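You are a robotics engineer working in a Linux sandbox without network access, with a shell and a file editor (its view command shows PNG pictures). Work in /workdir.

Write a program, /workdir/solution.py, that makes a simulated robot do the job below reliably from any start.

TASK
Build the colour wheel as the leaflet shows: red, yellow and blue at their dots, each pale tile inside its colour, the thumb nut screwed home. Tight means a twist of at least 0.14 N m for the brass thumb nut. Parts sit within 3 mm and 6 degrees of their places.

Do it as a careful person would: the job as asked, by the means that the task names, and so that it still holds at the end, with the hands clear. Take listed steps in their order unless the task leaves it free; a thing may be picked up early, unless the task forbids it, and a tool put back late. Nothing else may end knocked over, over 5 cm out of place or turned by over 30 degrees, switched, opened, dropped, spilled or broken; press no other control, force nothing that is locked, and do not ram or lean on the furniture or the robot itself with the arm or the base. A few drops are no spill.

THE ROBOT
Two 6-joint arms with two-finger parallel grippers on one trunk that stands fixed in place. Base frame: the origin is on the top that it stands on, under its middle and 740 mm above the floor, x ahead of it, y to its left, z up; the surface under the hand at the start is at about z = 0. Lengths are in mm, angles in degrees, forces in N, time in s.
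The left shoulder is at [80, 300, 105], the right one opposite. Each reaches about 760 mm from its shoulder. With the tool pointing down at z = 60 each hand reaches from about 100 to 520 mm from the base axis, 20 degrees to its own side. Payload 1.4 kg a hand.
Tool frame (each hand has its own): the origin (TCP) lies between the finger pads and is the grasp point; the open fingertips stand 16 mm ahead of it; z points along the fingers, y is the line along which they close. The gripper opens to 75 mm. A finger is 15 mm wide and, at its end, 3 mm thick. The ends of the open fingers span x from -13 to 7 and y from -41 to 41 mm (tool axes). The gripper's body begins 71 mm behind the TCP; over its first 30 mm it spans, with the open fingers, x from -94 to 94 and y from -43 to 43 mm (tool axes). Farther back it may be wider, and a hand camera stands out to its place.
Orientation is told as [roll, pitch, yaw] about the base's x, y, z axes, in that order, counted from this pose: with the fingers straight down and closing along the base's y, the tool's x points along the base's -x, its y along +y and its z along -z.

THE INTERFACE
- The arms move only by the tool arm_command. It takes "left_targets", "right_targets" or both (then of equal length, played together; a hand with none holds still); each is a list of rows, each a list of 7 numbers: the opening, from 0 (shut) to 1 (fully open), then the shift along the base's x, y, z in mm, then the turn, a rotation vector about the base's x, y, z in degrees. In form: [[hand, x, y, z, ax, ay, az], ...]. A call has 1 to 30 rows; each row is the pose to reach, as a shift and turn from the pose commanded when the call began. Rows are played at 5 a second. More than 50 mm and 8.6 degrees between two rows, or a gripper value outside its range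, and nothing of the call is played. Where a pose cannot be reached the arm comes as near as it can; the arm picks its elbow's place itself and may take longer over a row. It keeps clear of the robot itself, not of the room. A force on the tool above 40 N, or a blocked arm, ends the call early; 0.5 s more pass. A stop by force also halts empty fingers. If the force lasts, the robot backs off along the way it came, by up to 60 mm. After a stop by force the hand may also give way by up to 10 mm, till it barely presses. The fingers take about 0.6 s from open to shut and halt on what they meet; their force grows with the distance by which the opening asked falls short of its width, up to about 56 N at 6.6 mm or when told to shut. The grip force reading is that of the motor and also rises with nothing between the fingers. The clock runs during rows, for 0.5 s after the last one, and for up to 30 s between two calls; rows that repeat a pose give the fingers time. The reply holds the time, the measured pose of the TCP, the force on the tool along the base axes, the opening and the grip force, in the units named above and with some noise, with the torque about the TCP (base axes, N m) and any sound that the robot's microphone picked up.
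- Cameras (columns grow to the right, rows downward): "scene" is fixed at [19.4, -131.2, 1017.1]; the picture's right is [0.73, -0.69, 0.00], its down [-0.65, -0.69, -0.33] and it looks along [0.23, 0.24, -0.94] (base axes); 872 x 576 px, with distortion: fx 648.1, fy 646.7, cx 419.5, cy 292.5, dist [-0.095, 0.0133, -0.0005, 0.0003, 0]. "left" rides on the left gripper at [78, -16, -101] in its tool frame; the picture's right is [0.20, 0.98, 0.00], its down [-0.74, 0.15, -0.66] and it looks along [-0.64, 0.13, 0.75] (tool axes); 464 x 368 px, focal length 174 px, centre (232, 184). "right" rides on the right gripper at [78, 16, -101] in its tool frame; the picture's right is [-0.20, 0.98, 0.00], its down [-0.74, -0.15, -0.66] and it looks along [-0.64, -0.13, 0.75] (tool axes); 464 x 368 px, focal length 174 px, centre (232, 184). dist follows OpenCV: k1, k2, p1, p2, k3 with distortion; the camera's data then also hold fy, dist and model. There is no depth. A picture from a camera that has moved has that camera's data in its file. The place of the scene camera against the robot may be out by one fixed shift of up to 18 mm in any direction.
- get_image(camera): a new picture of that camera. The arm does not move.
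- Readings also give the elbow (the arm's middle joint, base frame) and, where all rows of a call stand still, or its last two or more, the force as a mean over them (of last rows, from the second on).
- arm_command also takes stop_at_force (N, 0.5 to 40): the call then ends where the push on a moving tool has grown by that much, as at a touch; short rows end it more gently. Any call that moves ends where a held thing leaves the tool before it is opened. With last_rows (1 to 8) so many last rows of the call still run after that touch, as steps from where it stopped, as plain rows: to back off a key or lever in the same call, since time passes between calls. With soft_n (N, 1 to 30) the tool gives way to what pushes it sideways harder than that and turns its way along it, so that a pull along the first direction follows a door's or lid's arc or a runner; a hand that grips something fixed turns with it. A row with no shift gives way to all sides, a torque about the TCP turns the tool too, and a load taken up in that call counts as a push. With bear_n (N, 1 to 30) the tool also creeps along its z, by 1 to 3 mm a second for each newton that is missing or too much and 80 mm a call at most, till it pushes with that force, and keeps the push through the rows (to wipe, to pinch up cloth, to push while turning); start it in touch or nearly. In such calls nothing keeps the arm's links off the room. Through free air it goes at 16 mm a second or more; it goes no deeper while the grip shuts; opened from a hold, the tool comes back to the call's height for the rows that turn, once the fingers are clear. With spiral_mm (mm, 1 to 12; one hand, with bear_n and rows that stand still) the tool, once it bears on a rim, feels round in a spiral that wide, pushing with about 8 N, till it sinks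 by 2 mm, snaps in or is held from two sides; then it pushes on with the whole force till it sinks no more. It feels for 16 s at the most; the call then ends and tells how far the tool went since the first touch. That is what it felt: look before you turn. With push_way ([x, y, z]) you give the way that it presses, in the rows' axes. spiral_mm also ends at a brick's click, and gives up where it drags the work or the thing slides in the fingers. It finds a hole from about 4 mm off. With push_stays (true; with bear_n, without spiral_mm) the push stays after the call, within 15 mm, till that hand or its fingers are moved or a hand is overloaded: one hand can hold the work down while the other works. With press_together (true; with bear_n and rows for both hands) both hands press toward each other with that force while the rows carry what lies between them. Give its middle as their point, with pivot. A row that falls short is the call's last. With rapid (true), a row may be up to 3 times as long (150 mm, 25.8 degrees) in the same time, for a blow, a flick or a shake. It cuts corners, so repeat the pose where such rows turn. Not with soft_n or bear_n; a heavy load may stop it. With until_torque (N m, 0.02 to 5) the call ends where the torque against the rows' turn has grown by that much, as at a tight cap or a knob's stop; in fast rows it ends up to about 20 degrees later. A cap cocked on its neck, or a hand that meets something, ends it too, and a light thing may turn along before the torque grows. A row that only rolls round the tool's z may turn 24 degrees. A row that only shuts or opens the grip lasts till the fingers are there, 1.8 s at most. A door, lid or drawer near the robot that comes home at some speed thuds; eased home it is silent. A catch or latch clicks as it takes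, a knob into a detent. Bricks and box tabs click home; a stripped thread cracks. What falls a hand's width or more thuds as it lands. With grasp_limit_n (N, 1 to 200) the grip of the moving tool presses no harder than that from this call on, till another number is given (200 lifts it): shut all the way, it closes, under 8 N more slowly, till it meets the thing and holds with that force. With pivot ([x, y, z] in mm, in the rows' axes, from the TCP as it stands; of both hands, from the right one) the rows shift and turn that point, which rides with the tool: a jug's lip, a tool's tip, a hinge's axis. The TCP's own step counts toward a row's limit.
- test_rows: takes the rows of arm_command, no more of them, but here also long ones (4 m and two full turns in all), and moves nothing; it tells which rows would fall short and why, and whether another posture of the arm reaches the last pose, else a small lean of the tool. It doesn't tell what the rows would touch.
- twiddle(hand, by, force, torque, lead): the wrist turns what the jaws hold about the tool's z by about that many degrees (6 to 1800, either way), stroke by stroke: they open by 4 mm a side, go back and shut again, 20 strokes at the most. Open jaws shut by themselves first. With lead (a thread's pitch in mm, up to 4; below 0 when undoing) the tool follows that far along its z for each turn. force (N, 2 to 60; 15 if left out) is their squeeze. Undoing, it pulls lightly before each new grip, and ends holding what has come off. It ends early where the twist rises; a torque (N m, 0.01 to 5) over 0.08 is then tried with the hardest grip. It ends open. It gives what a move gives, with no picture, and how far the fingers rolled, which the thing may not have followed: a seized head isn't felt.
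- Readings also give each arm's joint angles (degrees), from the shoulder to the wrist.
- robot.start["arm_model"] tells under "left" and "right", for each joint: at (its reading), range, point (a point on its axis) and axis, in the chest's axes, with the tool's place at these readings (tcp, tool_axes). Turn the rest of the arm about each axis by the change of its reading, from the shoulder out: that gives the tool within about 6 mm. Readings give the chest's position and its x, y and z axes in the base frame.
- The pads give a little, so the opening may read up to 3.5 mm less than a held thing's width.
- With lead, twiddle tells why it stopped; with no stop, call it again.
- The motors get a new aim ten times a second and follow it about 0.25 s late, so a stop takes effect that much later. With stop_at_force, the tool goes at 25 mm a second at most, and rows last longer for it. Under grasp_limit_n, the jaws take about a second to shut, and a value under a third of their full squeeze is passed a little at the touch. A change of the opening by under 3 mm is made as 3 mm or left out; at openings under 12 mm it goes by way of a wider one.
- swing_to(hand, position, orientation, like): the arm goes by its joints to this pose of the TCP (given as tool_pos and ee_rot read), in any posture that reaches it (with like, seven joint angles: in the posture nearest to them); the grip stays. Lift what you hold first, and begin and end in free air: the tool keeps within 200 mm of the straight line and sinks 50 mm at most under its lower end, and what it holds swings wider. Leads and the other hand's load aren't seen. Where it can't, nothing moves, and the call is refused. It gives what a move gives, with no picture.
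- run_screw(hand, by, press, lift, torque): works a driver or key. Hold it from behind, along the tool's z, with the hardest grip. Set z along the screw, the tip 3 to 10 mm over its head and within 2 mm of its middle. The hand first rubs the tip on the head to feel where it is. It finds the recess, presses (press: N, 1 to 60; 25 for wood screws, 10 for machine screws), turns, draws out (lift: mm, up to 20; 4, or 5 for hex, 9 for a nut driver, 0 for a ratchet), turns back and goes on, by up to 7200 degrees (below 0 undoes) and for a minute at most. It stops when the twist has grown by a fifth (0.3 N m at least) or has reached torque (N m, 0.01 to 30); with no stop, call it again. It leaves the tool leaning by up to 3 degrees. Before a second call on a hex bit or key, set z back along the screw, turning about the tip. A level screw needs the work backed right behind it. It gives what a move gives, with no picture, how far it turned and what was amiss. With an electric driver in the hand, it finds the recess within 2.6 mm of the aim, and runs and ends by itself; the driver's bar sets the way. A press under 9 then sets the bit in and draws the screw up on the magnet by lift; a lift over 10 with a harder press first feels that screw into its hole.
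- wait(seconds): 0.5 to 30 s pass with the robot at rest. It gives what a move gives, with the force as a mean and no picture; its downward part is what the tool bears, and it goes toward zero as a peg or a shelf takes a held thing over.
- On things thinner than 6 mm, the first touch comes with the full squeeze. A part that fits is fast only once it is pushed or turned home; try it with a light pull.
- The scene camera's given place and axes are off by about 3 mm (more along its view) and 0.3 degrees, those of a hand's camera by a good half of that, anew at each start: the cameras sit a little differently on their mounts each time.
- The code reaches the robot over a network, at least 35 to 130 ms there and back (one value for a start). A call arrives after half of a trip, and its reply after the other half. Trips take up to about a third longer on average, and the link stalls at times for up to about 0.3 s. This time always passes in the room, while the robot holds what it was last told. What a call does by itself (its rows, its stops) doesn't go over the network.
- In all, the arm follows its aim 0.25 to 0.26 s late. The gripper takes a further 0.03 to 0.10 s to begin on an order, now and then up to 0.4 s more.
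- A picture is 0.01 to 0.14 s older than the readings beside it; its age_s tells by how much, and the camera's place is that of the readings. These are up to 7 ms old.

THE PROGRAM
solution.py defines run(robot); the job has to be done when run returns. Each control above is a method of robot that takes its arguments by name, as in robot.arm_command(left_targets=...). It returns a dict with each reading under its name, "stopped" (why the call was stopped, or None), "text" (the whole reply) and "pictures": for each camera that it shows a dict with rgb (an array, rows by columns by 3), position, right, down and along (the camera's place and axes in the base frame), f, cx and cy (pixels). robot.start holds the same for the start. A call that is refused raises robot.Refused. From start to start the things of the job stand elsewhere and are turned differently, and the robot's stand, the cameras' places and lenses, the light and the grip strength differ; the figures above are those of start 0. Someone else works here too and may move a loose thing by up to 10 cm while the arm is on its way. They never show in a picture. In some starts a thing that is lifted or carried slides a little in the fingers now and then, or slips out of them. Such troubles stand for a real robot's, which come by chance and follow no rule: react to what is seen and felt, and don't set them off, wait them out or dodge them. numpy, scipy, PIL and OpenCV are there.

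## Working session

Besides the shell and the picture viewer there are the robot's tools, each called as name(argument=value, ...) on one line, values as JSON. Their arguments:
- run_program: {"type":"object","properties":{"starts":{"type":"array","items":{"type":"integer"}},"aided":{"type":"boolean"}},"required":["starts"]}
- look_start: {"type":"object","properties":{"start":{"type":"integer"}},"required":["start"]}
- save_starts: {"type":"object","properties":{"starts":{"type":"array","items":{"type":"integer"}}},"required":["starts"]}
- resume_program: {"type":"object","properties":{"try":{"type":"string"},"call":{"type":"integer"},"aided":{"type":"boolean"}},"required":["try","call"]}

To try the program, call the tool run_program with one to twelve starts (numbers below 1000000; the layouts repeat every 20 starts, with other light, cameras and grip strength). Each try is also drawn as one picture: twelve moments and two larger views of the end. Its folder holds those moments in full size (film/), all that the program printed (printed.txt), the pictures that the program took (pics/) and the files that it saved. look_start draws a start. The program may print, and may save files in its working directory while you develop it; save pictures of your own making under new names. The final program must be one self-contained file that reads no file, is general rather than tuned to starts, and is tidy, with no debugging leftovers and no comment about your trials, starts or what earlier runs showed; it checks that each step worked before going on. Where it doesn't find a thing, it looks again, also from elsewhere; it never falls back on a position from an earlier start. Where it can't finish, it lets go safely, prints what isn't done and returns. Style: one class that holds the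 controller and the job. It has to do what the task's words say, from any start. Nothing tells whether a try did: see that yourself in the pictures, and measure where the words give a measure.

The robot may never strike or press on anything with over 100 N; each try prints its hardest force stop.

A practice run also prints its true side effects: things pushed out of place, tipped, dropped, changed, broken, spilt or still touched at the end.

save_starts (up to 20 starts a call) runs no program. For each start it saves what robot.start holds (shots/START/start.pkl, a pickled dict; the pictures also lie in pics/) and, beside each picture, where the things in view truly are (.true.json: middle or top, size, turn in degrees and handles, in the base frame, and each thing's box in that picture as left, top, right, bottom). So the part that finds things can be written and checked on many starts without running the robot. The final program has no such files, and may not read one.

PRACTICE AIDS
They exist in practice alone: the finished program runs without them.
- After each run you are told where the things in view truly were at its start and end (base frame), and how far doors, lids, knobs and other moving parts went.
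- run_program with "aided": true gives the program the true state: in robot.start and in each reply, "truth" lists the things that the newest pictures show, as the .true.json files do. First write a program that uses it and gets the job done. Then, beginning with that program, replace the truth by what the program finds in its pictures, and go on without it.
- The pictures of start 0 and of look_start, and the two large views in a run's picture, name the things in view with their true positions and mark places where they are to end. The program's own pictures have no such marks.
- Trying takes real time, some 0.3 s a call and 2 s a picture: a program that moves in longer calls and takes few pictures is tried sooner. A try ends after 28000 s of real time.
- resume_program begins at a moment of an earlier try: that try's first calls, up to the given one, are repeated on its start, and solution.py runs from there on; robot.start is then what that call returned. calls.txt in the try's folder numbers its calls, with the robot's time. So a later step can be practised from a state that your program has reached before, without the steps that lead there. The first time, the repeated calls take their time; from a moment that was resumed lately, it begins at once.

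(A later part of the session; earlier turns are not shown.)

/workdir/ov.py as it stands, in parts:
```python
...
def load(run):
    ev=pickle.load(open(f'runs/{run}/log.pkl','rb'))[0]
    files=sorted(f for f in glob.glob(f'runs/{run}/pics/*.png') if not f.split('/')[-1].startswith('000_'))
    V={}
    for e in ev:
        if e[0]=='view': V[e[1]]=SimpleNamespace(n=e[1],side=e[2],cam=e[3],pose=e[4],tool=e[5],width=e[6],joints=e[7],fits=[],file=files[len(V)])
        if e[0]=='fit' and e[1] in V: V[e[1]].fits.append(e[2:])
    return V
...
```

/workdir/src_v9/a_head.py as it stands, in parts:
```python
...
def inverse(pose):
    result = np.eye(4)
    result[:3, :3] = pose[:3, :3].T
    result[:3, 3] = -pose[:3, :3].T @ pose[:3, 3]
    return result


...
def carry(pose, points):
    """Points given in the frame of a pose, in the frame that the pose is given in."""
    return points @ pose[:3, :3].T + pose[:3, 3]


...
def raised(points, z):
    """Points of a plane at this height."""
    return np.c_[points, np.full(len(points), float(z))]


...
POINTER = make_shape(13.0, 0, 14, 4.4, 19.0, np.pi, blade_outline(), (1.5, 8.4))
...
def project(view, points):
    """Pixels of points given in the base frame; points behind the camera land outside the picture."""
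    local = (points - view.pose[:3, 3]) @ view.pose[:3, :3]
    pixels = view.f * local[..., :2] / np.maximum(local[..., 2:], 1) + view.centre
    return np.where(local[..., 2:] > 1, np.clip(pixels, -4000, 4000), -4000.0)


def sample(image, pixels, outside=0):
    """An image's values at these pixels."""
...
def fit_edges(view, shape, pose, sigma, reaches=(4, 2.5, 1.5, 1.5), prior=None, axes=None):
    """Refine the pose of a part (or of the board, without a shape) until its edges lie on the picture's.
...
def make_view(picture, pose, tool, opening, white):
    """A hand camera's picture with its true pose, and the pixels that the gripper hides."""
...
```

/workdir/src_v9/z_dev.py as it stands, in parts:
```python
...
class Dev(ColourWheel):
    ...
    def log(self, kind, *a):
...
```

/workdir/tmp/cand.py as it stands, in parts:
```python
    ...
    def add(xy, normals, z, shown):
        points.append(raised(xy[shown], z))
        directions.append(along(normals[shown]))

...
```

```bash
cd /workdir && cat src/z_dev.py build.py tmp/crop.py tmp/pv.py; ls runs | tail -80; ls runs/045_start60205 | head -30
```

```text
def tilt_of(pose):
    return np.arccos(np.clip(abs(pose[2, 2]), 0, 1))




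import pickle, traceback, time as _time, base64, zlib
np.set_printoptions(precision=2, suppress=True, linewidth=200)
def _fmt(v):
    if isinstance(v, (float, np.floating)): return '%.2f' % v
    if isinstance(v, (np.ndarray, list, tuple)):
        try: return '[' + ' '.join('%.2f' % x for x in np.ravel(v)) + ']'
        except Exception: return str(v)
    return str(v)
def _shape_name(s): return None if s is None else [n for n in ('LARGE', 'SMALL', 'SPACER', 'POINTER', 'NUT', 'ON_EDGE', 'OVERTURNED') if globals()[n] is s][0]
class Proxy:
    def __init__(self, robot): self._r = robot; self.truth = robot.start.get('truth'); self.history = []
    def __getattr__(self, name): return getattr(self._r, name)
    def get_image(self, **k):
        r = self._r.get_image(**k); self.truth = r.get('truth'); self.history.append(self.truth); return r
    drop = 0
    def arm_command(self, **k):
        job = self.job
        key = [n for n in k if n.endswith('_targets')][0]; rows = k[key]
        if job.held and rows[0][0] == 0 and 'grasp_limit_n' not in k and job.held.name not in job.dropped and job.rng.random() < self.drop * (2.5 if len(rows) > 8 and job.held.near is not None and abs(np.array(rows)[:, 1:3]).max() > 40 else .5):
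            job.dropped.append(job.held.name); n = job.rng.integers(1, min(28, len(rows)) + 1)
            r = self._r.arm_command(**{key: rows[:n] + [[.6] + rows[n - 1][1:]] * 2})
            r = dict(self._r.arm_command(**{key: [[0, 0, 0, 0, 0, 0, 0]] * 2})); r['stopped'] = 'SIMULATED DROP'
            job.note('DROP', job.held.name, r[key[:-8] + '_tool_pos'])
            return r
        return self._r.arm_command(**k)
class Dev(ColourWheel):
    shift = 0
    def install(self, part):
        if self.rng.random() < self.shift:
            b = levelled(self.arms[0].board, LATTICE_Z); a = self.rng.uniform(0, 6.3); d = self.rng.uniform(20, 80)
            c = b @ level_pose(d * np.cos(a), d * np.sin(a), 0, self.rng.uniform(-.4, .4)) @ inverse(b)
            for arm in self.arms: arm.board = c @ arm.board
            self.note('SHIFT BOARD', d)
        super().install(part)
    def ease_along(self, arm, legs, fade=10):
        done = super().ease_along(arm, legs, fade); pose = legs[-1][0]
        self.note('ease miss', np.r_[self.tool(arm)[:3, 3] - pose[:3, 3], turn_of(self.tool(arm) @ inverse(pose)) / DEG], 'F', self.reply[arm.side + '_force'])
        return done
    def truth(self, part, pose):
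        T = self.robot.truth or []
        T = T.get('things', []) if isinstance(T, dict) else T
        key = part.name.replace('pale', 'small pale')
        for t in T:
            if key in t['name']: return 'dz %.1f tilt %s at %s yaw %s' % (t['foot_top_z'][1] - pose[2, 3] - part.shape.top, t['tilt'], t['centre'], t['yaw'])
    def __init__(self, robot):
        robot = Proxy(robot); robot.job = self; self.dropped = []; self.rng = np.random.default_rng(int(abs(robot.start['left_tool_pos'][0]) * 10) if 'left_tool_pos' in robot.start else 1)
        self.events = []; self.ncall = 0; self.npic = 0; self.out = open('notes.txt', 'w'); self.states = {}; self.t0 = _time.time()
        if STATE is None: super().__init__(robot)
        else:
            self.robot, self.reply = robot, robot.start
            d = pickle.loads(zlib.decompress(base64.b64decode(STATE)))
            for p in d['parts']:
                p.shape = globals()[p.shape]
                if p.seen is not None: p.seen.shape = p.shape
            vars(self).update(d)
            self.dropped = []; self.pointer, self.nut = self.parts[-2:]
            for p in self.parts:
                if not hasattr(p, 'misses'): p.misses = []; p.failures = [f[:2] for f in p.failures]
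            if 'left_width' not in self.reply: self.reply = d['last_reply']
    def note(self, *a):
        print('%6.1f c%d p%d' % (self.reply['time_s'], self.ncall, self.npic), *map(_fmt, a), file=self.out, flush=True)
    def log(self, kind, *a):
        if kind == 'call':
            self.ncall += 1
            control, arm, args = a
            r = {k: v for k, v in self.reply.items() if k not in ('pictures', 'truth')}
            self.events.append(('call', self.ncall, control, arm.side, args, r, arm.joints))
            if self.reply['stopped']: self.note('STOPPED', self.reply['stopped'])
            elif 'short' in self.reply['text'] or 'reach' in self.reply['text']: self.note('TEXT', self.reply['text'][:300].replace('\n', ' | '))
        elif kind == 'view':
            self.ncall += 1; self.npic += 1
            arm, picture, view = a
            self.events.append(('view', self.npic, arm.side, dict(f=picture['f'], cx=picture['cx'], cy=picture['cy'], white=arm.white), view.pose, self.tool(arm), self.width(arm), arm.joints, self.ncall))
        elif kind == 'fit':
            self.events.append(('fit', self.npic, _shape_name(a[0]), a[1].pose, a[1].share, a[1].count))
    def checkpoint(self, name):
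        d = {k: v for k, v in vars(self).items() if k not in ('robot', 'reply', 'events', 'out', 'states', 't0', 'rng', 'insert')}
        d['last_reply'] = {k: v for k, v in self.reply.items() if k not in ('pictures', 'truth')}
        shapes = [p.shape for p in self.parts]
        for p in self.parts:
            p.shape = _shape_name(p.shape)
            if p.seen is not None: p.seen.shape = None
        self.states[self.ncall] = (name, pickle.dumps(d))
        for p, s in zip(self.parts, shapes):
            p.shape = s
            if p.seen is not None: p.seen.shape = s
        self.note('CHECKPOINT', name)
def run(robot):
    job = Dev(robot)
    try:
        MAIN(job)
    except Exception:
        job.note(traceback.format_exc()); print(traceback.format_exc()[-300:])
    job.note('END real', _time.time() - job.t0)
    pickle.dump((job.events, job.states, job.robot.history), open('log.pkl', 'wb'))
    print('time', job.reply['time_s'], 'placed', sum(p.placed for p in job.parts))
"""build.py final | dev [main.py [run_dir ncall]]"""
import sys,re,pickle,base64,zlib
from types import SimpleNamespace
src=''.join(open(f'src/{n}.py').read() for n in ('a_head','b_arm','c_job'))
if sys.argv[1]=='final':
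    src=''.join(l for l in src.splitlines(True) if '#DEV' not in l)
else:
    state=None
    if len(sys.argv)>3:
        state=base64.b64encode(zlib.compress(pickle.load(open(sys.argv[3]+'/log.pkl','rb'))[1][int(sys.argv[4])][1])).decode()
    src+=open('src/z_dev.py').read()+f'STATE = {state!r}\n'
    src+=open(sys.argv[2]).read() if len(sys.argv)>2 else 'def MAIN(job): job.work()\n'
compile(src,'solution.py','exec')
open('solution.py','w').write(src); print(len(src.splitlines()),'lines')
"""crop.py run : crops round the true nut in every picture"""
import sys,pickle,glob
exec(open('src/a_head.py').read()+open('src/b_arm.py').read())
def loadall(run):
    ev,st,hist=pickle.load(open(f'runs/{run}/log.pkl','rb'))
    files=sorted((f for f in glob.glob(f'runs/{run}/pics/*.png') if 'scene' not in f and not f.split('/')[-1].startswith('000_')),key=lambda f:int(f.split('/')[-1].split('_')[0]))
    views=[e for e in ev if e[0]=='view']
    files=files[-len(views):]; hist=hist[-len(views):]
    out=[]
    for e,f,T in zip(views,files,hist):
        T=T or []; T=T.get('things',[]) if isinstance(T,dict) else T
        t=next((t for t in T if 'nut' in t['name']),None)
        rgb=cv2.imread(f)[...,::-1].copy()
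        out.append(SimpleNamespace(n=e[1],side=e[2],rgb=rgb,t=t,tool=e[5],width=e[6],view=make_view(dict(e[3],rgb=rgb),e[4],e[5],e[6]+1,e[3]['white']),fits=[x[2:] for x in ev if x[0]=='fit' and x[1]==e[1]]))
    return out
if __name__=='__main__':
    V=loadall(sys.argv[1]); ims=[]
    N=[int(a) for a in sys.argv[2:] if a[0]!='-']
    for v in V:
        if v.t is None or (N and v.n not in N): continue
        u=project(v.view,np.array(v.t['centre'],float)); h=32
        im=cv2.getRectSubPix(v.rgb,(2*h,2*h),tuple(map(float,u))); s=160/(2*h) if not N else 320/(2*h)
        im=cv2.resize(im,None,fx=s,fy=s,interpolation=cv2.INTER_CUBIC)
        if '-m' in sys.argv:
            for f in v.fits:
                if f[0]:
                    P=project(v.view,carry(f[1],part_edges(globals()[f[0]],carry(inverse(f[1]),v.view.pose[:3,3]))[0]))
                    for p in (P-u+h)*s-.5: cv2.circle(im,tuple(np.round(p*8).astype(int)),9,(0,255,255),-1,cv2.LINE_AA,3)
        cv2.putText(im,f"{v.n} t{v.t['tilt']}",(3,14),0,.5,(255,0,0),1); ims.append(im)
    cols=8 if not N else 4
    ims+=[ims[0]*0]*(-len(ims)%cols)
    cv2.imwrite('tmp/a.png',np.vstack([np.hstack(ims[k:k+cols]) for k in range(0,len(ims),cols)])[...,::-1])
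import sys
sys.path.insert(0,'tmp')
exec(open('tmp/crop.py').read().split("if __name__")[0])
V=loadall(sys.argv[1]); N=[int(a) for a in sys.argv[2:]]
ims=[cv2.resize(v.rgb,None,fx=1.5,fy=1.5,interpolation=cv2.INTER_CUBIC) for v in V if v.n in N]
ims+=[ims[0]*0]*(-len(ims)%2)
cv2.imwrite('tmp/a.png',np.vstack([np.hstack(ims[k:k+2]) for k in range(0,len(ims),2)])[...,::-1])
036_start511
036_start513
036_start515
036_start517
036_start520
037_start501
037_start504
037_start507
037_start509
037_start510
037_start512
037_start513
037_start514
037_start516
037_start518
037_start519
037_start520
038_start40000
038_start40101
038_start40202
038_start40303
038_start40404
038_start40505
038_start40606
038_start40707
038_start40808
038_start40909
038_start41010
038_start41111
039_start24014
039_start40000
039_start40404
039_start40505
039_start40808
039_start41010
039_start41111
039_start510
039_start612
039_start613
039_start615
039_start617
040_start50012
040_start50113
040_start50214
040_start50315
040_start50416
040_start50517
040_start50618
040_start50719
040_start50820
040_start50921
040_start51022
040_start51123
041_start50517
042_start502
042_start505
042_start506
042_start514
042_start515
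042_start516
042_start517
042_start617
043_start501
043_start503
043_start509
043_start513
043_start519
044_start60017
044_start60102
044_start60205
044_start60306
044_start60414
044_start60500
044_start60607
044_start60708
044_start60809
044_start60910
044_start61011
044_start61104
045_start60205
calls.txt
film
film.png
log.pkl
notes.txt
pics
printed.txt
solution.py
```

```bash
cd /workdir && grep -n -E "white|saw|SEARCH|PLAN|seated|refit|MOVED" runs/045_start60205/notes.txt | cut -c1-220 | head -150; ls runs/*/log.pkl | wc -l; nproc
```

```text
10:  20.5 c10 p5 white [1.00 0.99 0.94]
15:  34.4 c17 p7   saw large blue tile 0.97 [313.10 330.34 1.80] 13.67 [222.70 0.63 0.83 0.00] 0.02 
16:  34.4 c17 p7   saw large orange tile 0.90 [407.74 331.86 1.18] -12.60 [26.37 0.75 0.96 0.00] 0.18 
17:  34.4 c17 p7   saw pale green tile 0.91 [349.75 215.36 -0.31] -19.94 [126.20 0.19 0.87 0.00] 0.12 
18:  34.4 c17 p7   saw spacer 0.90 [416.45 210.72 2.46] 0.00 [28.32 0.43 0.60 0.00] 0.57 
19:  40.4 c19 p8   saw large yellow tile 0.98 [219.22 335.07 1.98] 169.30 [51.18 0.71 0.99 0.00] 0.19 
20:  40.4 c19 p8   saw pale red tile 0.96 [214.28 213.16 1.98] 29.13 [356.69 0.23 0.97 0.00] 0.26 
21:  40.4 c19 p8   saw pale purple tile 0.93 [280.80 210.37 1.58] 159.08 [265.59 0.23 0.92 0.00] 0.09 
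22:  46.1 c21 p9   saw large orange tile 0.93 [405.28 330.99 -0.62] -13.36 [26.31 0.74 0.93 0.00] 0.18 
23:  51.9 c23 p10   saw large blue tile 1.00 [312.68 328.75 2.43] 13.36 [223.13 0.56 0.88 0.00] 0.15 
24:  51.9 c23 p10   saw large orange tile 0.94 [407.52 329.63 0.03] -12.78 [24.88 0.77 0.88 0.00] 0.18 
25:  51.9 c23 p10   saw pale green tile 0.95 [348.87 213.13 -1.30] -20.75 [126.06 0.19 0.93 0.00] 0.12 
26:  51.9 c23 p10   saw spacer 0.94 [415.95 210.35 0.52] 0.00 [30.18 0.46 0.84 0.00] 0.41 
36:  78.6 c34 p15 white [1.00 1.00 1.00]
46:  99.9 c44 p20 white [1.00 0.97 0.96]
51: 113.7 c51 p22   saw large red tile 1.00 [309.19 -232.31 3.20] 166.69 [358.60 0.42 1.00 0.00] 3.05 
52: 113.7 c51 p22   saw large purple tile 0.97 [389.18 -231.38 1.64] -176.80 [269.22 0.50 1.03 0.00] 0.01 
53: 113.7 c51 p22   saw pale blue tile 0.71 [327.55 -321.32 2.98] -82.49 [200.69 0.04 1.04 0.00] 1.97 
54: 113.7 c51 p22   saw thumb nut 0.56 [383.93 -353.42 3.35] -0.00 [38.35 0.81 0.89 0.00] 0.33 
55: 119.0 c53 p23   saw large green tile 1.00 [194.77 -219.37 5.63] -8.08 [134.89 0.45 0.98 0.00] 0.40 
56: 119.0 c53 p23   saw pale blue tile 0.89 [185.86 -314.46 6.27] 68.18 [203.66 0.04 1.04 0.00] 1.92 SWAP
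57: 119.0 c53 p23   saw pale yellow tile 0.71 [327.55 -321.32 2.98] -82.49 [200.69 0.04 1.04 0.00] 4.86 
58: 119.0 c53 p23   saw pale orange tile 0.78 [256.00 -317.87 4.22] 93.28 [66.35 0.21 1.02 0.00] 3.65 
59: 123.7 c55 p24   saw pale yellow tile 0.78 [324.69 -321.70 4.36] -81.04 [76.58 0.09 1.02 0.00] 3.19 
60: 123.7 c55 p24   saw thumb nut 0.87 [387.42 -362.53 2.44] -0.00 [43.69 0.71 0.92 0.00] 0.51 
61: 129.0 c57 p25 SEARCH pointer
62: 149.1 c64 p28   saw spacer 0.98 [418.80 210.32 3.44] -0.00 [30.79 0.48 0.81 0.00] 0.30 
63: 160.1 c67 p29   saw large purple tile 0.99 [389.60 -231.53 2.21] -176.33 [266.56 0.51 0.87 0.00] 0.16 
64: 170.2 c70 p30   saw pale purple tile 0.99 [282.19 211.38 1.66] 159.22 [265.40 0.23 0.92 0.00] 0.12 
65: 170.2 c70 p30   saw pale green tile 0.97 [350.19 214.61 0.97] -20.85 [122.32 0.19 0.83 0.00] 0.09 
66: 218.1 c84 p35   saw pale green tile 0.98 [352.64 214.05 1.42] -21.04 [117.70 0.18 0.89 0.00] 0.09 
67: 227.1 c87 p36   saw pale yellow tile 0.88 [326.51 -320.44 4.17] -81.80 [85.68 0.06 1.03 0.00] 3.34 
68: 227.1 c87 p36   saw pale orange tile 0.91 [255.84 -318.17 3.91] 93.00 [67.30 0.20 1.02 0.00] 3.78 
69: 252.1 c96 p39   saw pale green tile 0.99 [347.50 214.20 0.30] -20.75 [128.31 0.17 0.94 0.00] 0.11 
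70: 260.6 c99 p40   saw pale yellow tile 0.91 [255.84 -318.17 3.91] 93.00 [67.30 0.20 1.02 0.00] 1.19 SWAP
71: 276.9 c105 p42   saw pale yellow tile 0.96 [254.89 -316.69 3.76] 93.00 [114.43 0.03 1.03 0.00] 1.75 
72: 276.9 c105 p42   saw pointer 0.77 [237.11 -374.61 1.99] 178.10 [41.19 0.06 0.46 0.00] 7.00 
73: 276.9 c105 p42   saw thumb nut 0.90 [386.47 -359.06 3.21] -0.00 [43.05 0.73 0.84 0.00] 0.51 
75: 276.9 c105 p42 PLAN large blue tile left cost 0.12 yaw -90.00 lean 0.00 relay False [230.36 84.08]
76: 287.8 c108 p43 refit 0.98 130 [-1.04 -0.22 -1.55] z 0.88 tilt 0.71 [222.36 0.64 0.70 0.00] 0.04
78: 291.3 c110 p44 refit 0.99 105 [-0.05 -0.02 0.05] z 0.93 tilt 0.39 [222.61 0.63 0.65 0.00] 0.02
92: 319.8 c124 p48 seated large blue tile 0.62 117 [-0.02 -0.48 -0.18 -0.05 0.01 0.50] 0.04 
94: 319.8 c124 p48 PLAN large yellow tile left cost 0.11 yaw 135.00 lean 0.00 relay False [228.74 -50.14]
95: 326.3 c126 p49 refit 0.27 133 [3.59 4.99 0.48] z 2.40 tilt 0.93 [41.11 0.50 0.77 0.00] 7.96
96: 326.3 c126 p49 MOVED large yellow tile
97: 326.3 c126 p49   saw large yellow tile 0.86 [201.16 301.95 0.88] 170.28 [50.84 0.64 0.94 0.00] 1.28 
98: 326.3 c126 p49 PLAN large yellow tile left cost 0.14 yaw 105.00 lean 0.00 relay False [228.74 -50.14]
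99: 331.2 c128 p50 refit 0.92 105 [-0.49 0.57 0.58] z 1.46 tilt 0.70 [49.08 0.71 0.99 0.00] 0.13
101: 334.7 c130 p51 refit 0.92 97 [0.13 0.04 0.48] z 1.95 tilt 0.43 [48.23 0.74 0.86 0.00] 0.01
115: 362.4 c144 p55 seated large yellow tile 0.85 100 [0.27 0.13 -0.09 0.14 0.14 -2.05] 0.01 
117: 362.4 c144 p55 PLAN large red tile right cost 0.11 yaw 135.00 lean 0.00 relay False [350.86 17.90]
118: 373.7 c147 p56 refit 0.95 107 [-0.07 -1.28 -1.63] z 1.56 tilt 1.45 [0.09 0.60 1.00 0.00] 0.19
120: 377.1 c149 p57 refit 0.95 112 [-0.16 -0.03 -0.65] z 0.91 tilt 1.08 [359.84 0.65 0.99 0.00] 0.00
142: 415.8 c168 p63 seated large red tile 0.77 116 [-0.33 -0.12 -0.09 0.02 0.20 -1.62] 0.03 
144: 415.8 c168 p63 PLAN large purple tile right cost 0.15 yaw -90.00 lean 0.00 relay False [314.44 85.97]
145: 421.4 c170 p64 refit 0.98 99 [-0.62 -0.69 -0.73] z 1.48 tilt 1.01 [266.31 0.53 0.90 0.00] 0.07
147: 424.9 c172 p65 refit 0.95 91 [0.40 -0.76 0.02] z 1.51 tilt 0.73 [265.88 0.55 0.85 0.00] 0.18
161: 453.3 c186 p69 seated large purple tile 0.84 101 [0.47 -0.34 -0.12 -0.08 -0.07 0.73] 0.05 
163: 453.3 c186 p69 PLAN large green tile right cost 0.12 yaw -30.00 lean 0.00 relay False [194.74 21.76]
164: 459.2 c188 p70 refit 0.97 134 [2.95 -0.73 -3.65] z 1.96 tilt 0.74 [134.25 0.52 0.97 0.00] 0.03
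166: 462.8 c190 p71 refit 0.98 131 [-0.04 0.12 0.00] z 1.97 tilt 0.76 [133.69 0.53 0.83 0.00] 0.06
192: 503.9 c211 p78 seated large green tile 0.75 134 [0.51 -0.35 -0.22 -0.26 0.04 -0.20] 0.22 
194: 503.9 c211 p78 PLAN large orange tile left cost 0.12 yaw 90.00 lean 0.00 relay False [306.56 -53.13]
195: 517.7 c215 p79 refit 0.97 99 [-1.49 1.77 -1.73] z -1.68 tilt 1.80 [25.46 0.73 0.99 0.00] 0.11
197: 521.4 c217 p80 refit 0.91 85 [-0.33 1.07 -0.14] z -1.82 tilt 1.64 [26.72 0.72 1.00 0.00] 0.18
219: 553.6 c235 p86 seated large orange tile 0.81 90 [-0.62 0.75 -0.29 0.01 0.02 0.20] 0.05 
221: 553.6 c235 p86 PLAN pale blue tile right cost 0.14 yaw 15.00 lean 0.00 relay False [256.46 52.93]
222: 566.1 c238 p87 refit 0.75 105 [0.33 -2.48 -1.67] z 4.59 tilt 0.78 [203.56 0.04 1.04 0.00] 1.92
224: 569.8 c240 p88 refit 0.84 90 [0.13 0.31 -0.37] z 4.22 tilt 0.28 [188.01 0.13 1.04 0.00] 0.74
242: 598.7 c256 p93 seated pale blue tile 0.69 93 [0.40 0.06 -0.07 0.11 -0.04 0.39] 0.23 
244: 598.7 c256 p93 PLAN pale yellow tile right cost 0.16 yaw -90.00 lean 0.00 relay False [254.45 -12.92]
245: 607.5 c259 p94 refit 0.67 109 [-1.71 -1.98 -1.27] z 2.47 tilt 1.77 [81.40 0.07 1.03 0.00] 2.57
247: 611.0 c261 p95 refit 0.62 91 [0.52 -1.43 -1.26] z 1.21 tilt 0.90 [69.22 0.17 1.02 0.00] 0.94
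261: 640.3 c276 p99 seated pale yellow tile 0.69 100 [0.58 -0.49 -0.22 -0.13 0.03 0.06] 12.42 
263: 640.3 c276 p99 PLAN pale red tile left cost 0.10 yaw 30.00 lean 0.00 relay False [306.86 14.94]
264: 653.4 c280 p100 refit 0.92 118 [3.04 0.22 -2.03] z -0.08 tilt 0.52 [358.62 0.28 0.87 0.00] 0.03
266: 657.1 c282 p101 refit 0.93 98 [0.81 0.65 -0.27] z -0.36 tilt 1.25 [358.83 0.27 0.93 0.00] 0.04
280: 682.7 c296 p105 seated pale red tile 0.76 109 [0.47 -0.17 -0.07 -0.16 -0.21 -1.01] 0.00 
282: 682.7 c296 p105 PLAN pale purple tile left cost 0.13 yaw -90.00 lean 0.00 relay False [288.90 49.65]
283: 686.6 c298 p106 refit 0.96 115 [-0.03 -2.41 -1.96] z -0.29 tilt 1.21 [266.89 0.23 0.83 0.00] 0.06
285: 690.1 c300 p107 refit 0.88 92 [0.64 0.21 -0.77] z -1.05 tilt 1.09 [266.91 0.23 0.91 0.00] 0.06
299: 717.7 c314 p111 seated pale purple tile 0.74 112 [0.64 -0.33 -0.18 -0.16 -0.01 0.38] 0.03 
301: 717.7 c314 p111 PLAN pale green tile left cost 0.12 yaw 30.00 lean 0.00 relay False [229.85 17.14]
302: 721.5 c316 p112 refit 0.98 110 [3.10 2.40 -0.90] z -0.67 tilt 0.27 [123.46 0.20 0.81 0.00] 0.03
304: 725.0 c318 p113 refit 0.88 99 [-0.30 -0.76 0.21] z -0.46 tilt 0.97 [126.96 0.20 0.82 0.00] 0.14
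318: 755.8 c333 p117 seated pale green tile 0.68 110 [0.49 0.12 0.03 -0.07 -0.17 0.78] 0.19 
320: 755.8 c333 p117 SEARCH pale orange tile
321: 768.5 c339 p120   saw spacer 0.99 [418.78 210.21 3.30] -0.00 [31.10 0.48 0.86 0.00] 0.28 
322: 842.5 c362 p128   saw pale orange tile 0.84 [325.75 -320.03 5.40] -81.85 [106.66 0.03 1.03 0.00] 11.33 
323: 842.5 c362 p128 PLAN pale orange tile right cost 0.12 yaw 15.00 lean 0.00 relay False [292.60 -13.47]
324: 850.3 c364 p129 refit 0.54 102 [1.66 1.77 -4.22] z 1.22 tilt 1.96 [138.13 0.03 1.03 0.00] 12.21
325: 850.3 c364 p129 MOVED pale orange tile
326: 850.3 c364 p129 SEARCH pale orange tile
327: 855.3 c366 p130   saw pale orange tile 0.76 [327.30 -319.99 0.21] -80.60 [199.59 0.04 1.04 0.00] 14.74 
328: 855.3 c366 p130 PLAN pale orange tile right cost 0.13 yaw 45.00 lean 0.00 relay False [292.60 -13.47]
329: 860.8 c368 p131 refit 0.79 117 [0.76 -0.08 2.29] z 2.51 tilt 1.86 [191.54 0.03 1.03 0.00] 14.08
331: 864.3 c370 p132 refit 0.84 102 [-0.52 0.00 -0.68] z 1.83 tilt 1.03 [194.83 0.03 1.03 0.00] 14.33
349: 892.9 c386 p137 seated pale orange tile 0.56 104 [-0.19 -0.10 -0.15 -0.07 -0.04 0.51] 9.01 
351: 892.9 c386 p137 PLAN spacer left cost 0.16 yaw 75.00 lean 0.00 relay False [267.58 15.81]
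352: 902.9 c389 p138 refit 0.93 76 [-1.16 -0.52 -2.72] z 0.57 tilt 0.98 [30.91 0.51 0.76 0.00] 0.07
354: 906.6 c391 p139 refit 0.92 78 [-0.25 0.41 0.18] z 0.75 tilt 0.90 [28.93 0.52 0.54 0.00] 0.04
371: 939.5 c407 p143 seated spacer 0.65 74 [-0.44 0.91 -0.06 0.08 0.00 0.00] 0.21 
373: 939.5 c407 p143 PLAN pointer right cost 2.23 yaw 180.00 lean 0.00 relay False [271.46 20.70]
374: 947.8 c410 p144 refit 0.91 117 [-3.33 -0.35 -0.83] z 1.17 tilt 0.28 [37.44 0.12 0.45 0.00] 6.55
376: 951.4 c412 p145 refit 0.94 117 [0.36 -0.26 0.47] z 1.64 tilt 0.39 [45.96 0.11 0.39 0.00] 2.45
397: 991.3 c431 p150 seated pointer 0.81 117 [-0.41 -0.35 -0.35 0.04 -0.22 -0.17] 3.36 
399: 991.3 c431 p150 PLAN thumb nut right cost 0.17 yaw 75.00 lean 0.00 relay False [274.02 19.11]
400: 996.7 c433 p151 refit 0.72 74 [1.92 -3.36 0.55] z 3.77 tilt 0.19 [42.39 0.74 0.85 0.00] 0.15
402:1000.4 c435 p152 refit 0.82 76 [-0.25 1.59 -0.51] z 3.26 tilt 0.32 [42.84 0.75 0.63 0.00] 0.11
118
2
```

```bash
cd /workdir && python3 tmp/pv.py 045_start60205 22 23 24 94 95 96 
```

```text
045_start60205 z 72.0 -> 65.0 total 2160 n 13 last [198 193 197 192 197 192 197  28]
```

View /workdir/tmp/a.png

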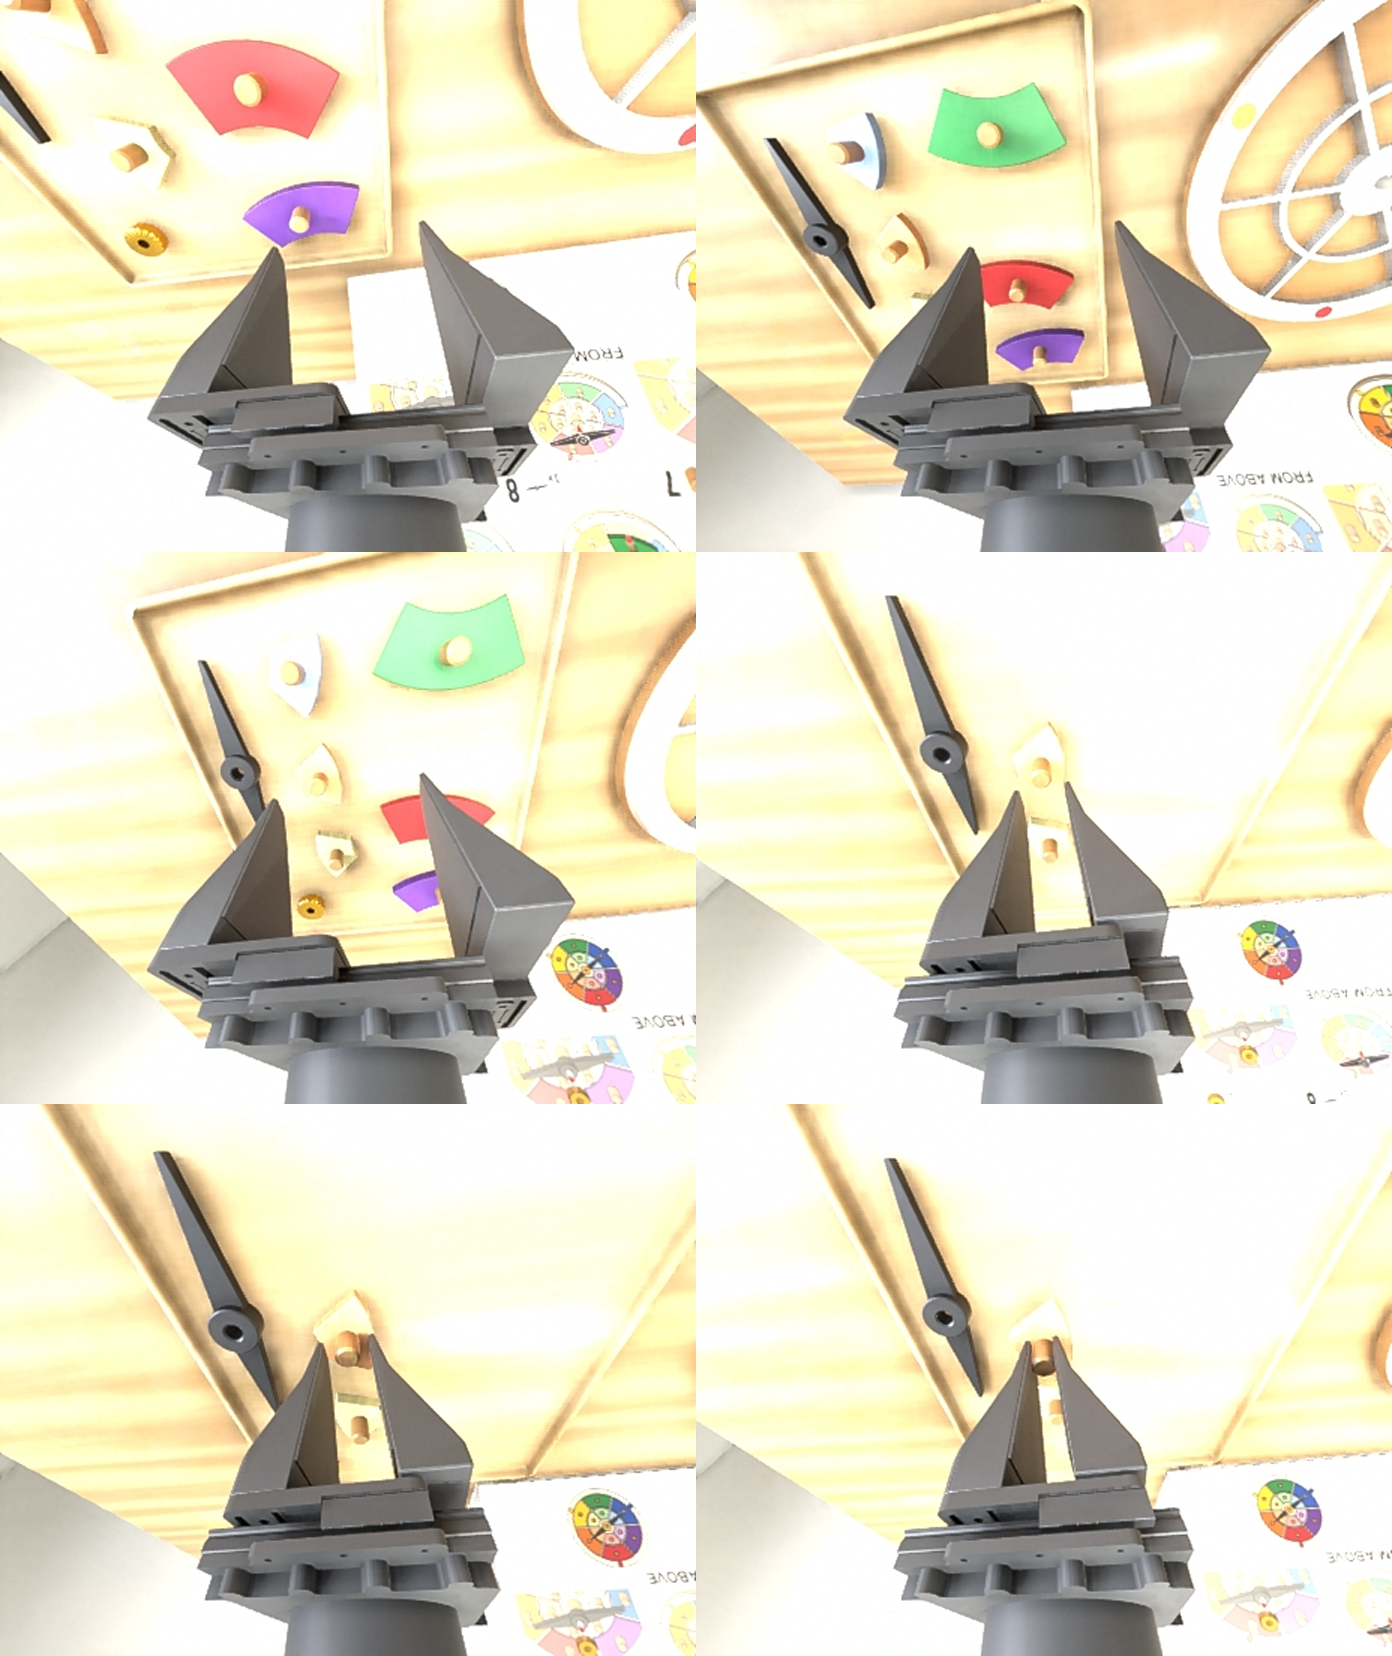

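```bash
cd /workdir && ls shots | tr '\n' ' '; echo; python3 - <<'E'
import pickle,glob
n=0
for f in sorted(glob.glob('runs/*/log.pkl')):
    try:
        d=pickle.load(open(f,'rb'))
    except Exception as e:
        print(f,'ERR',e); continue
    if len(d)<3: print(f.split('/')[1],'nohist',end='; '); continue
    ev,st,h=d
    print(f.split('/')[1],sum(e[0]=='view' for e in ev),sum(bool(x) for x in h),end='; ')
E
python3 - <<'E'
import pickle
ev,st,h=pickle.load(open('/workdir/runs/045_start60205/log.pkl','rb'))
print(h[22])
E
```

```text
0 1 10 11 12 13 14 15 16 17 18 19 2 3 4 5 6 7 8 9 
[{'name': 'colour wheel board', 'centre': [270.0, 17.0, 34.0], 'size': [232.0, 232.0, 69.0], 'yaw': -91.0, 'tilt': 0, 'foot_top_z': [0.0, 69.0]}, {'name': 'large red tile', 'centre': [313.0, -234.0, 18.0], 'size': [93.0, 46.0, 27.0], 'yaw': 78.0, 'tilt': 0, 'foot_top_z': [4.0, 31.0]}, {'name': 'large orange tile', 'centre': [404.0, 331.0, 18.0], 'size': [93.0, 46.0, 27.0], 'yaw': -102.0, 'tilt': 0, 'foot_top_z': [4.0, 31.0]}, {'name': 'large yellow tile', 'centre': [206.0, 300.0, 18.0], 'size': [93.0, 46.0, 27.0], 'yaw': 81.0, 'tilt': 0, 'foot_top_z': [4.0, 31.0]}, {'name': 'large green tile', 'centre': [194.0, -222.0, 18.0], 'size': [93.0, 46.0, 27.0], 'yaw': -98.0, 'tilt': 0, 'foot_top_z': [4.0, 31.0]}, {'name': 'large blue tile', 'centre': [310.0, 327.0, 18.0], 'size': [93.0, 46.0, 27.0], 'yaw': -76.0, 'tilt': 0, 'foot_top_z': [4.0, 31.0]}, {'name': 'large purple tile', 'centre': [392.0, -231.0, 18.0], 'size': [93.0, 46.0, 27.0], 'yaw': 94.0, 'tilt': 0, 'foot_top_z': [4.0, 31.0]}, {'name': 'small pale red tile', 'centre': [216.0, 211.0, 18.0], 'size': [49.0, 33.0, 27.0], 'yaw': -60.0, 'tilt': 0, 'foot_top_z': [4.0, 31.0]}, {'name': 'small pale orange tile', 'centre': [259.0, -320.0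, 18.0], 'size': [49.0, 33.0, 27.0], 'yaw': 3.0, 'tilt': 0, 'foot_top_z': [4.0, 31.0]}, {'name': 'small pale yellow tile', 'centre': [329.0, -320.0, 18.0], 'size': [49.0, 33.0, 27.0], 'yaw': -172.0, 'tilt': 0, 'foot_top_z': [4.0, 31.0]}, {'name': 'small pale green tile', 'centre': [349.0, 214.0, 18.0], 'size': [49.0, 33.0, 27.0], 'yaw': -110.0, 'tilt': 0, 'foot_top_z': [4.0, 31.0]}, {'name': 'small pale blue tile', 'centre': [189.0, -318.0, 18.0], 'size': [49.0, 33.0, 27.0], 'yaw': -22.0, 'tilt': 0, 'foot_top_z': [4.0, 31.0]}, {'name': 'small pale purple tile', 'centre': [284.0, 210.0, 18.0], 'size': [49.0, 33.0, 27.0], 'yaw': 70.0, 'tilt': 0, 'foot_top_z': [4.0, 31.0]}, {'name': 'wooden spacer', 'centre': [418.0, 210.0, 16.0], 'size': [24.0, 24.0, 24.0], 'yaw': -90.0, 'tilt': 0, 'foot_top_z': [4.0, 28.0]}, {'name': 'black pointer', 'centre': [242.0, -376.0, 11.0], 'size': [26.0, 144.0, 14.0], 'yaw': -92.0, 'tilt': 0, 'foot_top_z': [4.0, 18.0]}, {'name': 'brass thumb nut', 'centre': [390.0, -361.0, 11.0], 'size': [28.0, 28.0, 14.0], 'yaw': 88.0, 'tilt': 0, 'foot_top_z': [4.0, 18.0]}]Traceback (most recent call last):
  File "<stdin>", line 9, in <module>
ValueError: too many values to unpack (expected 3)
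```

save_starts(starts=[200,201,202,203,204,205,206,207,208,209,210,211,212,213,214,215,216,217,218,219])

```text
shots/200: start.pkl, pics/000_scene.true.json, pics/000_right.true.json, pics/000_left.true.json
shots/201: start.pkl, pics/000_scene.true.json, pics/000_right.true.json, pics/000_left.true.json
shots/202: start.pkl, pics/000_scene.true.json, pics/000_right.true.json, pics/000_left.true.json
shots/203: start.pkl, pics/000_scene.true.json, pics/000_right.true.json, pics/000_left.true.json
shots/204: start.pkl, pics/000_scene.true.json, pics/000_right.true.json, pics/000_left.true.json
shots/205: start.pkl, pics/000_scene.true.json, pics/000_right.true.json, pics/000_left.true.json
shots/206: start.pkl, pics/000_scene.true.json, pics/000_right.true.json, pics/000_left.true.json
shots/207: start.pkl, pics/000_scene.true.json, pics/000_right.true.json, pics/000_left.true.json
shots/208: start.pkl, pics/000_scene.true.json, pics/000_right.true.json, pics/000_left.true.json
shots/209: start.pkl, pics/000_scene.true.json, pics/000_right.true.json, pics/000_left.true.json
shots/210: start.pkl, pics/000_scene.true.json, pics/000_right.true.json, pics/000_left.true.json
shots/211: start.pkl, pics/000_scene.true.json, pics/000_right.true.json, pics/000_left.true.json
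shots/212: start.pkl, pics/000_scene.true.json, pics/000_right.true.json, pics/000_left.true.json
shots/213: start.pkl, pics/000_scene.true.json, pics/000_right.true.json, pics/000_left.true.json
shots/214: start.pkl, pics/000_scene.true.json, pics/000_right.true.json, pics/000_left.true.json
shots/215: start.pkl, pics/000_scene.true.json, pics/000_right.true.json, pics/000_left.true.json
shots/216: start.pkl, pics/000_scene.true.json, pics/000_right.true.json, pics/000_left.true.json
shots/217: start.pkl, pics/000_scene.true.json, pics/000_right.true.json, pics/000_left.true.json
shots/218: start.pkl, pics/000_scene.true.json, pics/000_right.true.json, pics/000_left.true.json
shots/219: start.pkl, pics/000_scene.true.json, pics/000_right.true.json, pics/000_left.true.json
```

```bash
cd /workdir && cat > tmp/expo.py <<'E'
import glob,cv2,numpy as np,sys
rows=[]
for d in sorted(glob.glob('runs/0[1-4]*')+glob.glob('shots/*')):
    r=[]
    for s in ('left','right'):
        f=f'{d}/pics/000_{s}.png'
        im=cv2.imread(f)
        if im is None: break
        im=im[:230]
        r.append(((im>248).sum(2)>=2).mean())
    else: rows.append((max(r),d,r))
rows.sort(reverse=True)
seen=set()
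for m,d,r in rows:
    k=d.split('start')[-1].split('/')[-1]
    if k in seen: continue
    seen.add(k)
    if len(seen)<25: print(d,np.round(r,2))
print(len(seen))
E
python3 tmp/expo.py; ls runs/045_start60205/pics | head; python3 - <<'E'
import pickle,glob
for f in sorted(glob.glob('/workdir/runs/*/log.pkl')):
    try:
        d=pickle.load(open(f,'rb'))
    except Exception as e:
        print(f,'ERR',e); continue
    if not isinstance(d,tuple) or len(d)!=3: print(f.split('/')[3],'nohist',end='; '); continue
    ev,st,h=d
    print(f.split('/')[3],sum(e[0]=='view' for e in ev),sum(bool(x) for x in h),end='; ')
E
```

```text
runs/045_start60205 [0.01 0.68]
runs/014_start23 [0.28 0.1 ]
runs/012_start30 [0.  0.2]
runs/013_start22 [0.04 0.18]
runs/018_start4002 [0.04 0.16]
runs/018_start2017 [0.02 0.16]
runs/014_start49 [0.03 0.15]
runs/015_start66 [0.02 0.13]
runs/039_start40505 [0.   0.13]
runs/040_start51123 [0.   0.11]
shots/0 [0.  0.1]
runs/018_start8008 [0.1 0. ]
shots/13 [0.05 0.1 ]
runs/017_start115 [0.09 0.1 ]
shots/215 [0.1 0. ]
shots/218 [0.02 0.09]
shots/205 [0.09 0.01]
runs/044_start60102 [0.09 0.06]
runs/026_start26018 [0.   0.09]
shots/6 [0.08 0.  ]
shots/17 [0.08 0.02]
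runs/039_start615 [0.08 0.  ]
shots/212 [0.08 0.  ]
runs/018_start5003 [0.   0.08]
172
000_left.json
000_left.png
000_right.json
000_right.png
000_scene.json
000_scene.png
002_left.json
002_left.png
005_left.json
005_left.png
003_start0 nohist; 004_start13 nohist; 004_start6 nohist; 006_start0 nohist; 006_start1 nohist; 006_start9 nohist; 007_start0 nohist; 007_start1 nohist; 007_start13 nohist; 007_start9 nohist; 008_start0 nohist; 008_start1 nohist; 008_start13 nohist; 008_start2 nohist; 008_start3 nohist; 008_start9 nohist; 009_start1 nohist; 010_start1 nohist; 011_start1 nohist; 012_start24 163 163; 012_start25 132 132; 012_start27 140 140; 012_start28 143 143; 012_start30 164 164; 012_start31 142 142; 012_start32 160 160; 012_start34 129 129; 012_start35 139 139; 012_start36 137 137; 012_start38 132 132; 012_start39 130 130; 013_start20 213 213; 013_start22 187 187; 013_start26 116 116; 013_start29 208 208; 013_start33 181 181; 013_start37 67 67; 014_start21 59 59; 014_start23 175 175; 014_start44 170 170; 014_start46 118 118; 014_start49 201 201; 014_start57 222 222; 015_start60 154 0; 015_start61 137 0; 015_start62 141 0; 015_start63 150 0; 015_start64 156 0; 015_start65 132 0; 015_start66 131 0; 015_start67 172 0; 015_start68 140 0; 015_start69 129 0; 015_start72 145 0; 015_start77 129 0; 016_start67 44 44; 019_start12000 154 154; 019_start3001 133 133; 027_start3001 59 59; 028_start3001 49 49; 029_start3001 65 65; 030_start3001 29 29; 031_start3001 3 3; 032_start3001 121 112; 033_start3001 7 7; 034_start3001 11 11; 035_start3001 159 159; 036_start24014 216 213; 036_start502 171 171; 036_start503 199 199; 036_start505 156 156; 036_start506 179 179; 036_start508 191 191; 036_start509 311 311; 036_start511 175 175; 036_start513 206 195; 036_start515 203 200; 036_start517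 190 190; 036_start520 339 339; 037_start501 168 168; 037_start504 185 185; 037_start507 186 186; 037_start509 160 160; 037_start510 205 205; 037_start512 179 179; 037_start513 163 163; 037_start514 202 202; 037_start516 164 164; 037_start518 175 175; 037_start519 156 156; 037_start520 211 209; 039_start24014 130 130; 039_start40000 152 152; 039_start40404 153 153; 039_start40505 132 132; 039_start40808 140 140; 039_start41010 147 147; 039_start41111 129 129; 039_start510 146 146; 039_start612 144 144; 039_start613 141 141; 039_start615 140 140; 039_start617 130 130; 041_start50517 127 0; 042_start502 126 126; 042_start505 116 116; 042_start506 124 124; 042_start514 115 115; 042_start515 132 132; 042_start516 122 122; 042_start517 134 134; 042_start617 116 116; 043_start501 198 198; 043_start503 320 320; 043_start509 159 159; 043_start513 178 178; 043_start519 169 169; 045_start60205 169 169; [ WARN:0@0.029] global loadsave.cpp:275 findDecoder imread_('runs/010_start1/pics/000_left.png'): can't open/read file: check file path/integrity
[ WARN:0@0.030] global loadsave.cpp:275 findDecoder imread_('runs/011_start1/pics/000_left.png'): can't open/read file: check file path/integrity
[ WARN:0@0.847] global loadsave.cpp:275 findDecoder imread_('runs/016_start67/pics/000_left.png'): can't open/read file: check file path/integrity
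[ WARN:0@1.438] global loadsave.cpp:275 findDecoder imread_('runs/020_start3001/pics/000_left.png'): can't open/read file: check file path/integrity
[ WARN:0@1.438] global loadsave.cpp:275 findDecoder imread_('runs/021_start3001/pics/000_left.png'): can't open/read file: check file path/integrity
[ WARN:0@1.438] global loadsave.cpp:275 findDecoder imread_('runs/022_start3001/pics/000_left.png'): can't open/read file: check file path/integrity
[ WARN:0@1.438] global loadsave.cpp:275 findDecoder imread_('runs/023_start3001/pics/000_left.png'): can't open/read file: check file path/integrity
[ WARN:0@1.438] global loadsave.cpp:275 findDecoder imread_('runs/024_start12000/pics/000_left.png'): can't open/read file: check file path/integrity
[ WARN:0@1.438] global loadsave.cpp:275 findDecoder imread_('runs/025_start12000/pics/000_left.png'): can't open/read file: check file path/integrity
[ WARN:0@1.714] global loadsave.cpp:275 findDecoder imread_('runs/027_start3001/pics/000_left.png'): can't open/read file: check file path/integrity
[ WARN:0@1.715] global loadsave.cpp:275 findDecoder imread_('runs/028_start3001/pics/000_left.png'): can't open/read file: check file path/integrity
[ WARN:0@1.715] global loadsave.cpp:275 findDecoder imread_('runs/029_start3001/pics/000_left.png'): can't open/read file: check file path/integrity
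[ WARN:0@1.715] global loadsave.cpp:275 findDecoder imread_('runs/030_start3001/pics/000_left.png'): can't open/read file: check file path/integrity
[ WARN:0@1.715] global loadsave.cpp:275 findDecoder imread_('runs/031_start3001/pics/000_left.png'): can't open/read file: check file path/integrity
[ WARN:0@1.715] global loadsave.cpp:275 findDecoder imread_('runs/032_start3001/pics/000_left.png'): can't open/read file: check file path/integrity
[ WARN:0@1.715] global loadsave.cpp:275 findDecoder imread_('runs/033_start3001/pics/000_left.png'): can't open/read file: check file path/integrity
[ WARN:0@1.715] global loadsave.cpp:275 findDecoder imread_('runs/034_start3001/pics/000_left.png'): can't open/read file: check file path/integrity
[ WARN:0@1.715] global loadsave.cpp:275 findDecoder imread_('runs/035_start3001/pics/000_left.png'): can't open/read file: check file path/integrity
```

```bash
cd /workdir && cat > tmp/coldata.py <<'E'
import sys,pickle,glob
exec(open('src/a_head.py').read()+open('src/b_arm.py').read())
out=[]
for run in sorted(glob.glob('runs/01[2-49]*')+glob.glob('runs/03[679]*')+glob.glob('runs/04[235]*')):
    try: ev,st,hist=pickle.load(open(f'{run}/log.pkl','rb'))
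    except Exception: continue
    files=sorted((f for f in glob.glob(f'{run}/pics/*.png') if 'scene' not in f and not f.split('/')[-1].startswith('000_')),key=lambda f:int(f.split('/')[-1].split('_')[0]))
    views=[e for e in ev if e[0]=='view']
    if len(files)<len(views): print('few',run); continue
    files=files[-len(views):]; hist=hist[-len(views):]
    fits={}
    for x in ev:
        if x[0]=='fit' and x[2] in ('SMALL','LARGE','POINTER','SPACER','NUT'): fits.setdefault(x[1],[]).append(x[2:])
    for e,f,T in zip(views,files,hist):
        if e[1] not in fits or not T or 'white' not in e[3]: continue
        T=T.get('things',[]) if isinstance(T,dict) else T
        rgb=cv2.imread(f)[...,::-1].copy()
        view=make_view(dict(e[3],rgb=rgb),e[4],e[5],e[6]+1,e[3]['white'])
        for name,pose,share,count in fits[e[1]]:
            shape=globals()[name]
            key={'SMALL':'small','LARGE':'large','POINTER':'pointer','SPACER':'spacer','NUT':'nut'}[name]
            c=[(np.hypot(*(np.array(t['centre'][:2])-pose[:2,3])),t['name']) for t in T if key in t['name'] and t['tilt']<25]
            if not c or min(c)[0]>14: continue
            if fit_edges(view,shape,pose,(1,1,1,1,1,1),(1.5,)).share<0.5: continue
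            held=e[6]<2*shape.radius+2
            out.append(dict(run=run[5:],n=e[1],file=f,cam=e[3],pose=e[4],tool=e[5],width=e[6],shape=name,part=pose,name=min(c)[1],held=held,side=e[2]))
    print(run,len(out),flush=True)
pickle.dump(out,open('tmp/coldata.pkl','wb'))
E
time python3 tmp/coldata.py | tail -5
```

```text
runs/043_start503 10720
runs/043_start509 10879
runs/043_start513 11051
runs/043_start519 11219
runs/045_start60205 11370
real	2m32.823s
user	2m12.792s
sys	0m7.719s
```

```bash
cd /workdir && cat > tmp/colfeat.py <<'E'
import sys,pickle,glob
exec(open('src/a_head.py').read()+open('src/b_arm.py').read())
D=pickle.load(open('tmp/coldata.pkl','rb')); last=None
for d in D:
    if d['file']!=last:
        rgb=cv2.imread(d['file'])[...,::-1].copy(); last=d['file']
        view=make_view(dict(d['cam'],rgb=rgb),d['pose'],d['tool'],d['width']+1,d['cam']['white'])
    shape=globals()[d['shape']]; pose=d['part']
    if shape.plate: xy=shape.points-shape.normals*(1.0 if shape is POINTER else 3.0)
    else: xy=shape.normals*(shape.radius+shape.hole)/2
    px=project(view,carry(pose,raised(xy,shape.face))); sh=sample(view.hidden,px,1)==0
    d['top']=sample(view.image,px[sh]) if sh.any() else np.zeros((0,3))
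    if shape.plate:
        eye=carry(inverse(pose),view.pose[:3,3]); P=shape.points; N=shape.normals
        slant=((eye[:2]-P)*N).sum(1)/eye[2]
        px=project(view,carry(pose,raised(P,np.mean(shape.plate)))); sh=(sample(view.hidden,px,1)==0)&(slant>0.1)
        d['wall']=sample(view.image,px[sh]) if sh.any() else np.zeros((0,3)); d['slant']=slant[sh]
        d['dist']=np.linalg.norm(eye)
pickle.dump(D,open('tmp/colfeat.pkl','wb'))
E
time python3 tmp/colfeat.py; cat > tmp/colplot.py <<'E'
import pickle,numpy as np,cv2
import matplotlib; matplotlib.use('Agg')
E
python3 tmp/colplot.py
```

```text
real	1m55.742s
user	1m43.417s
sys	0m8.126s
Traceback (most recent call last):
  File "/workdir/tmp/colplot.py", line 2, in <module>
    import matplotlib; matplotlib.use('Agg')
    ^^^^^^^^^^^^^^^^^
ModuleNotFoundError: No module named 'matplotlib'
```

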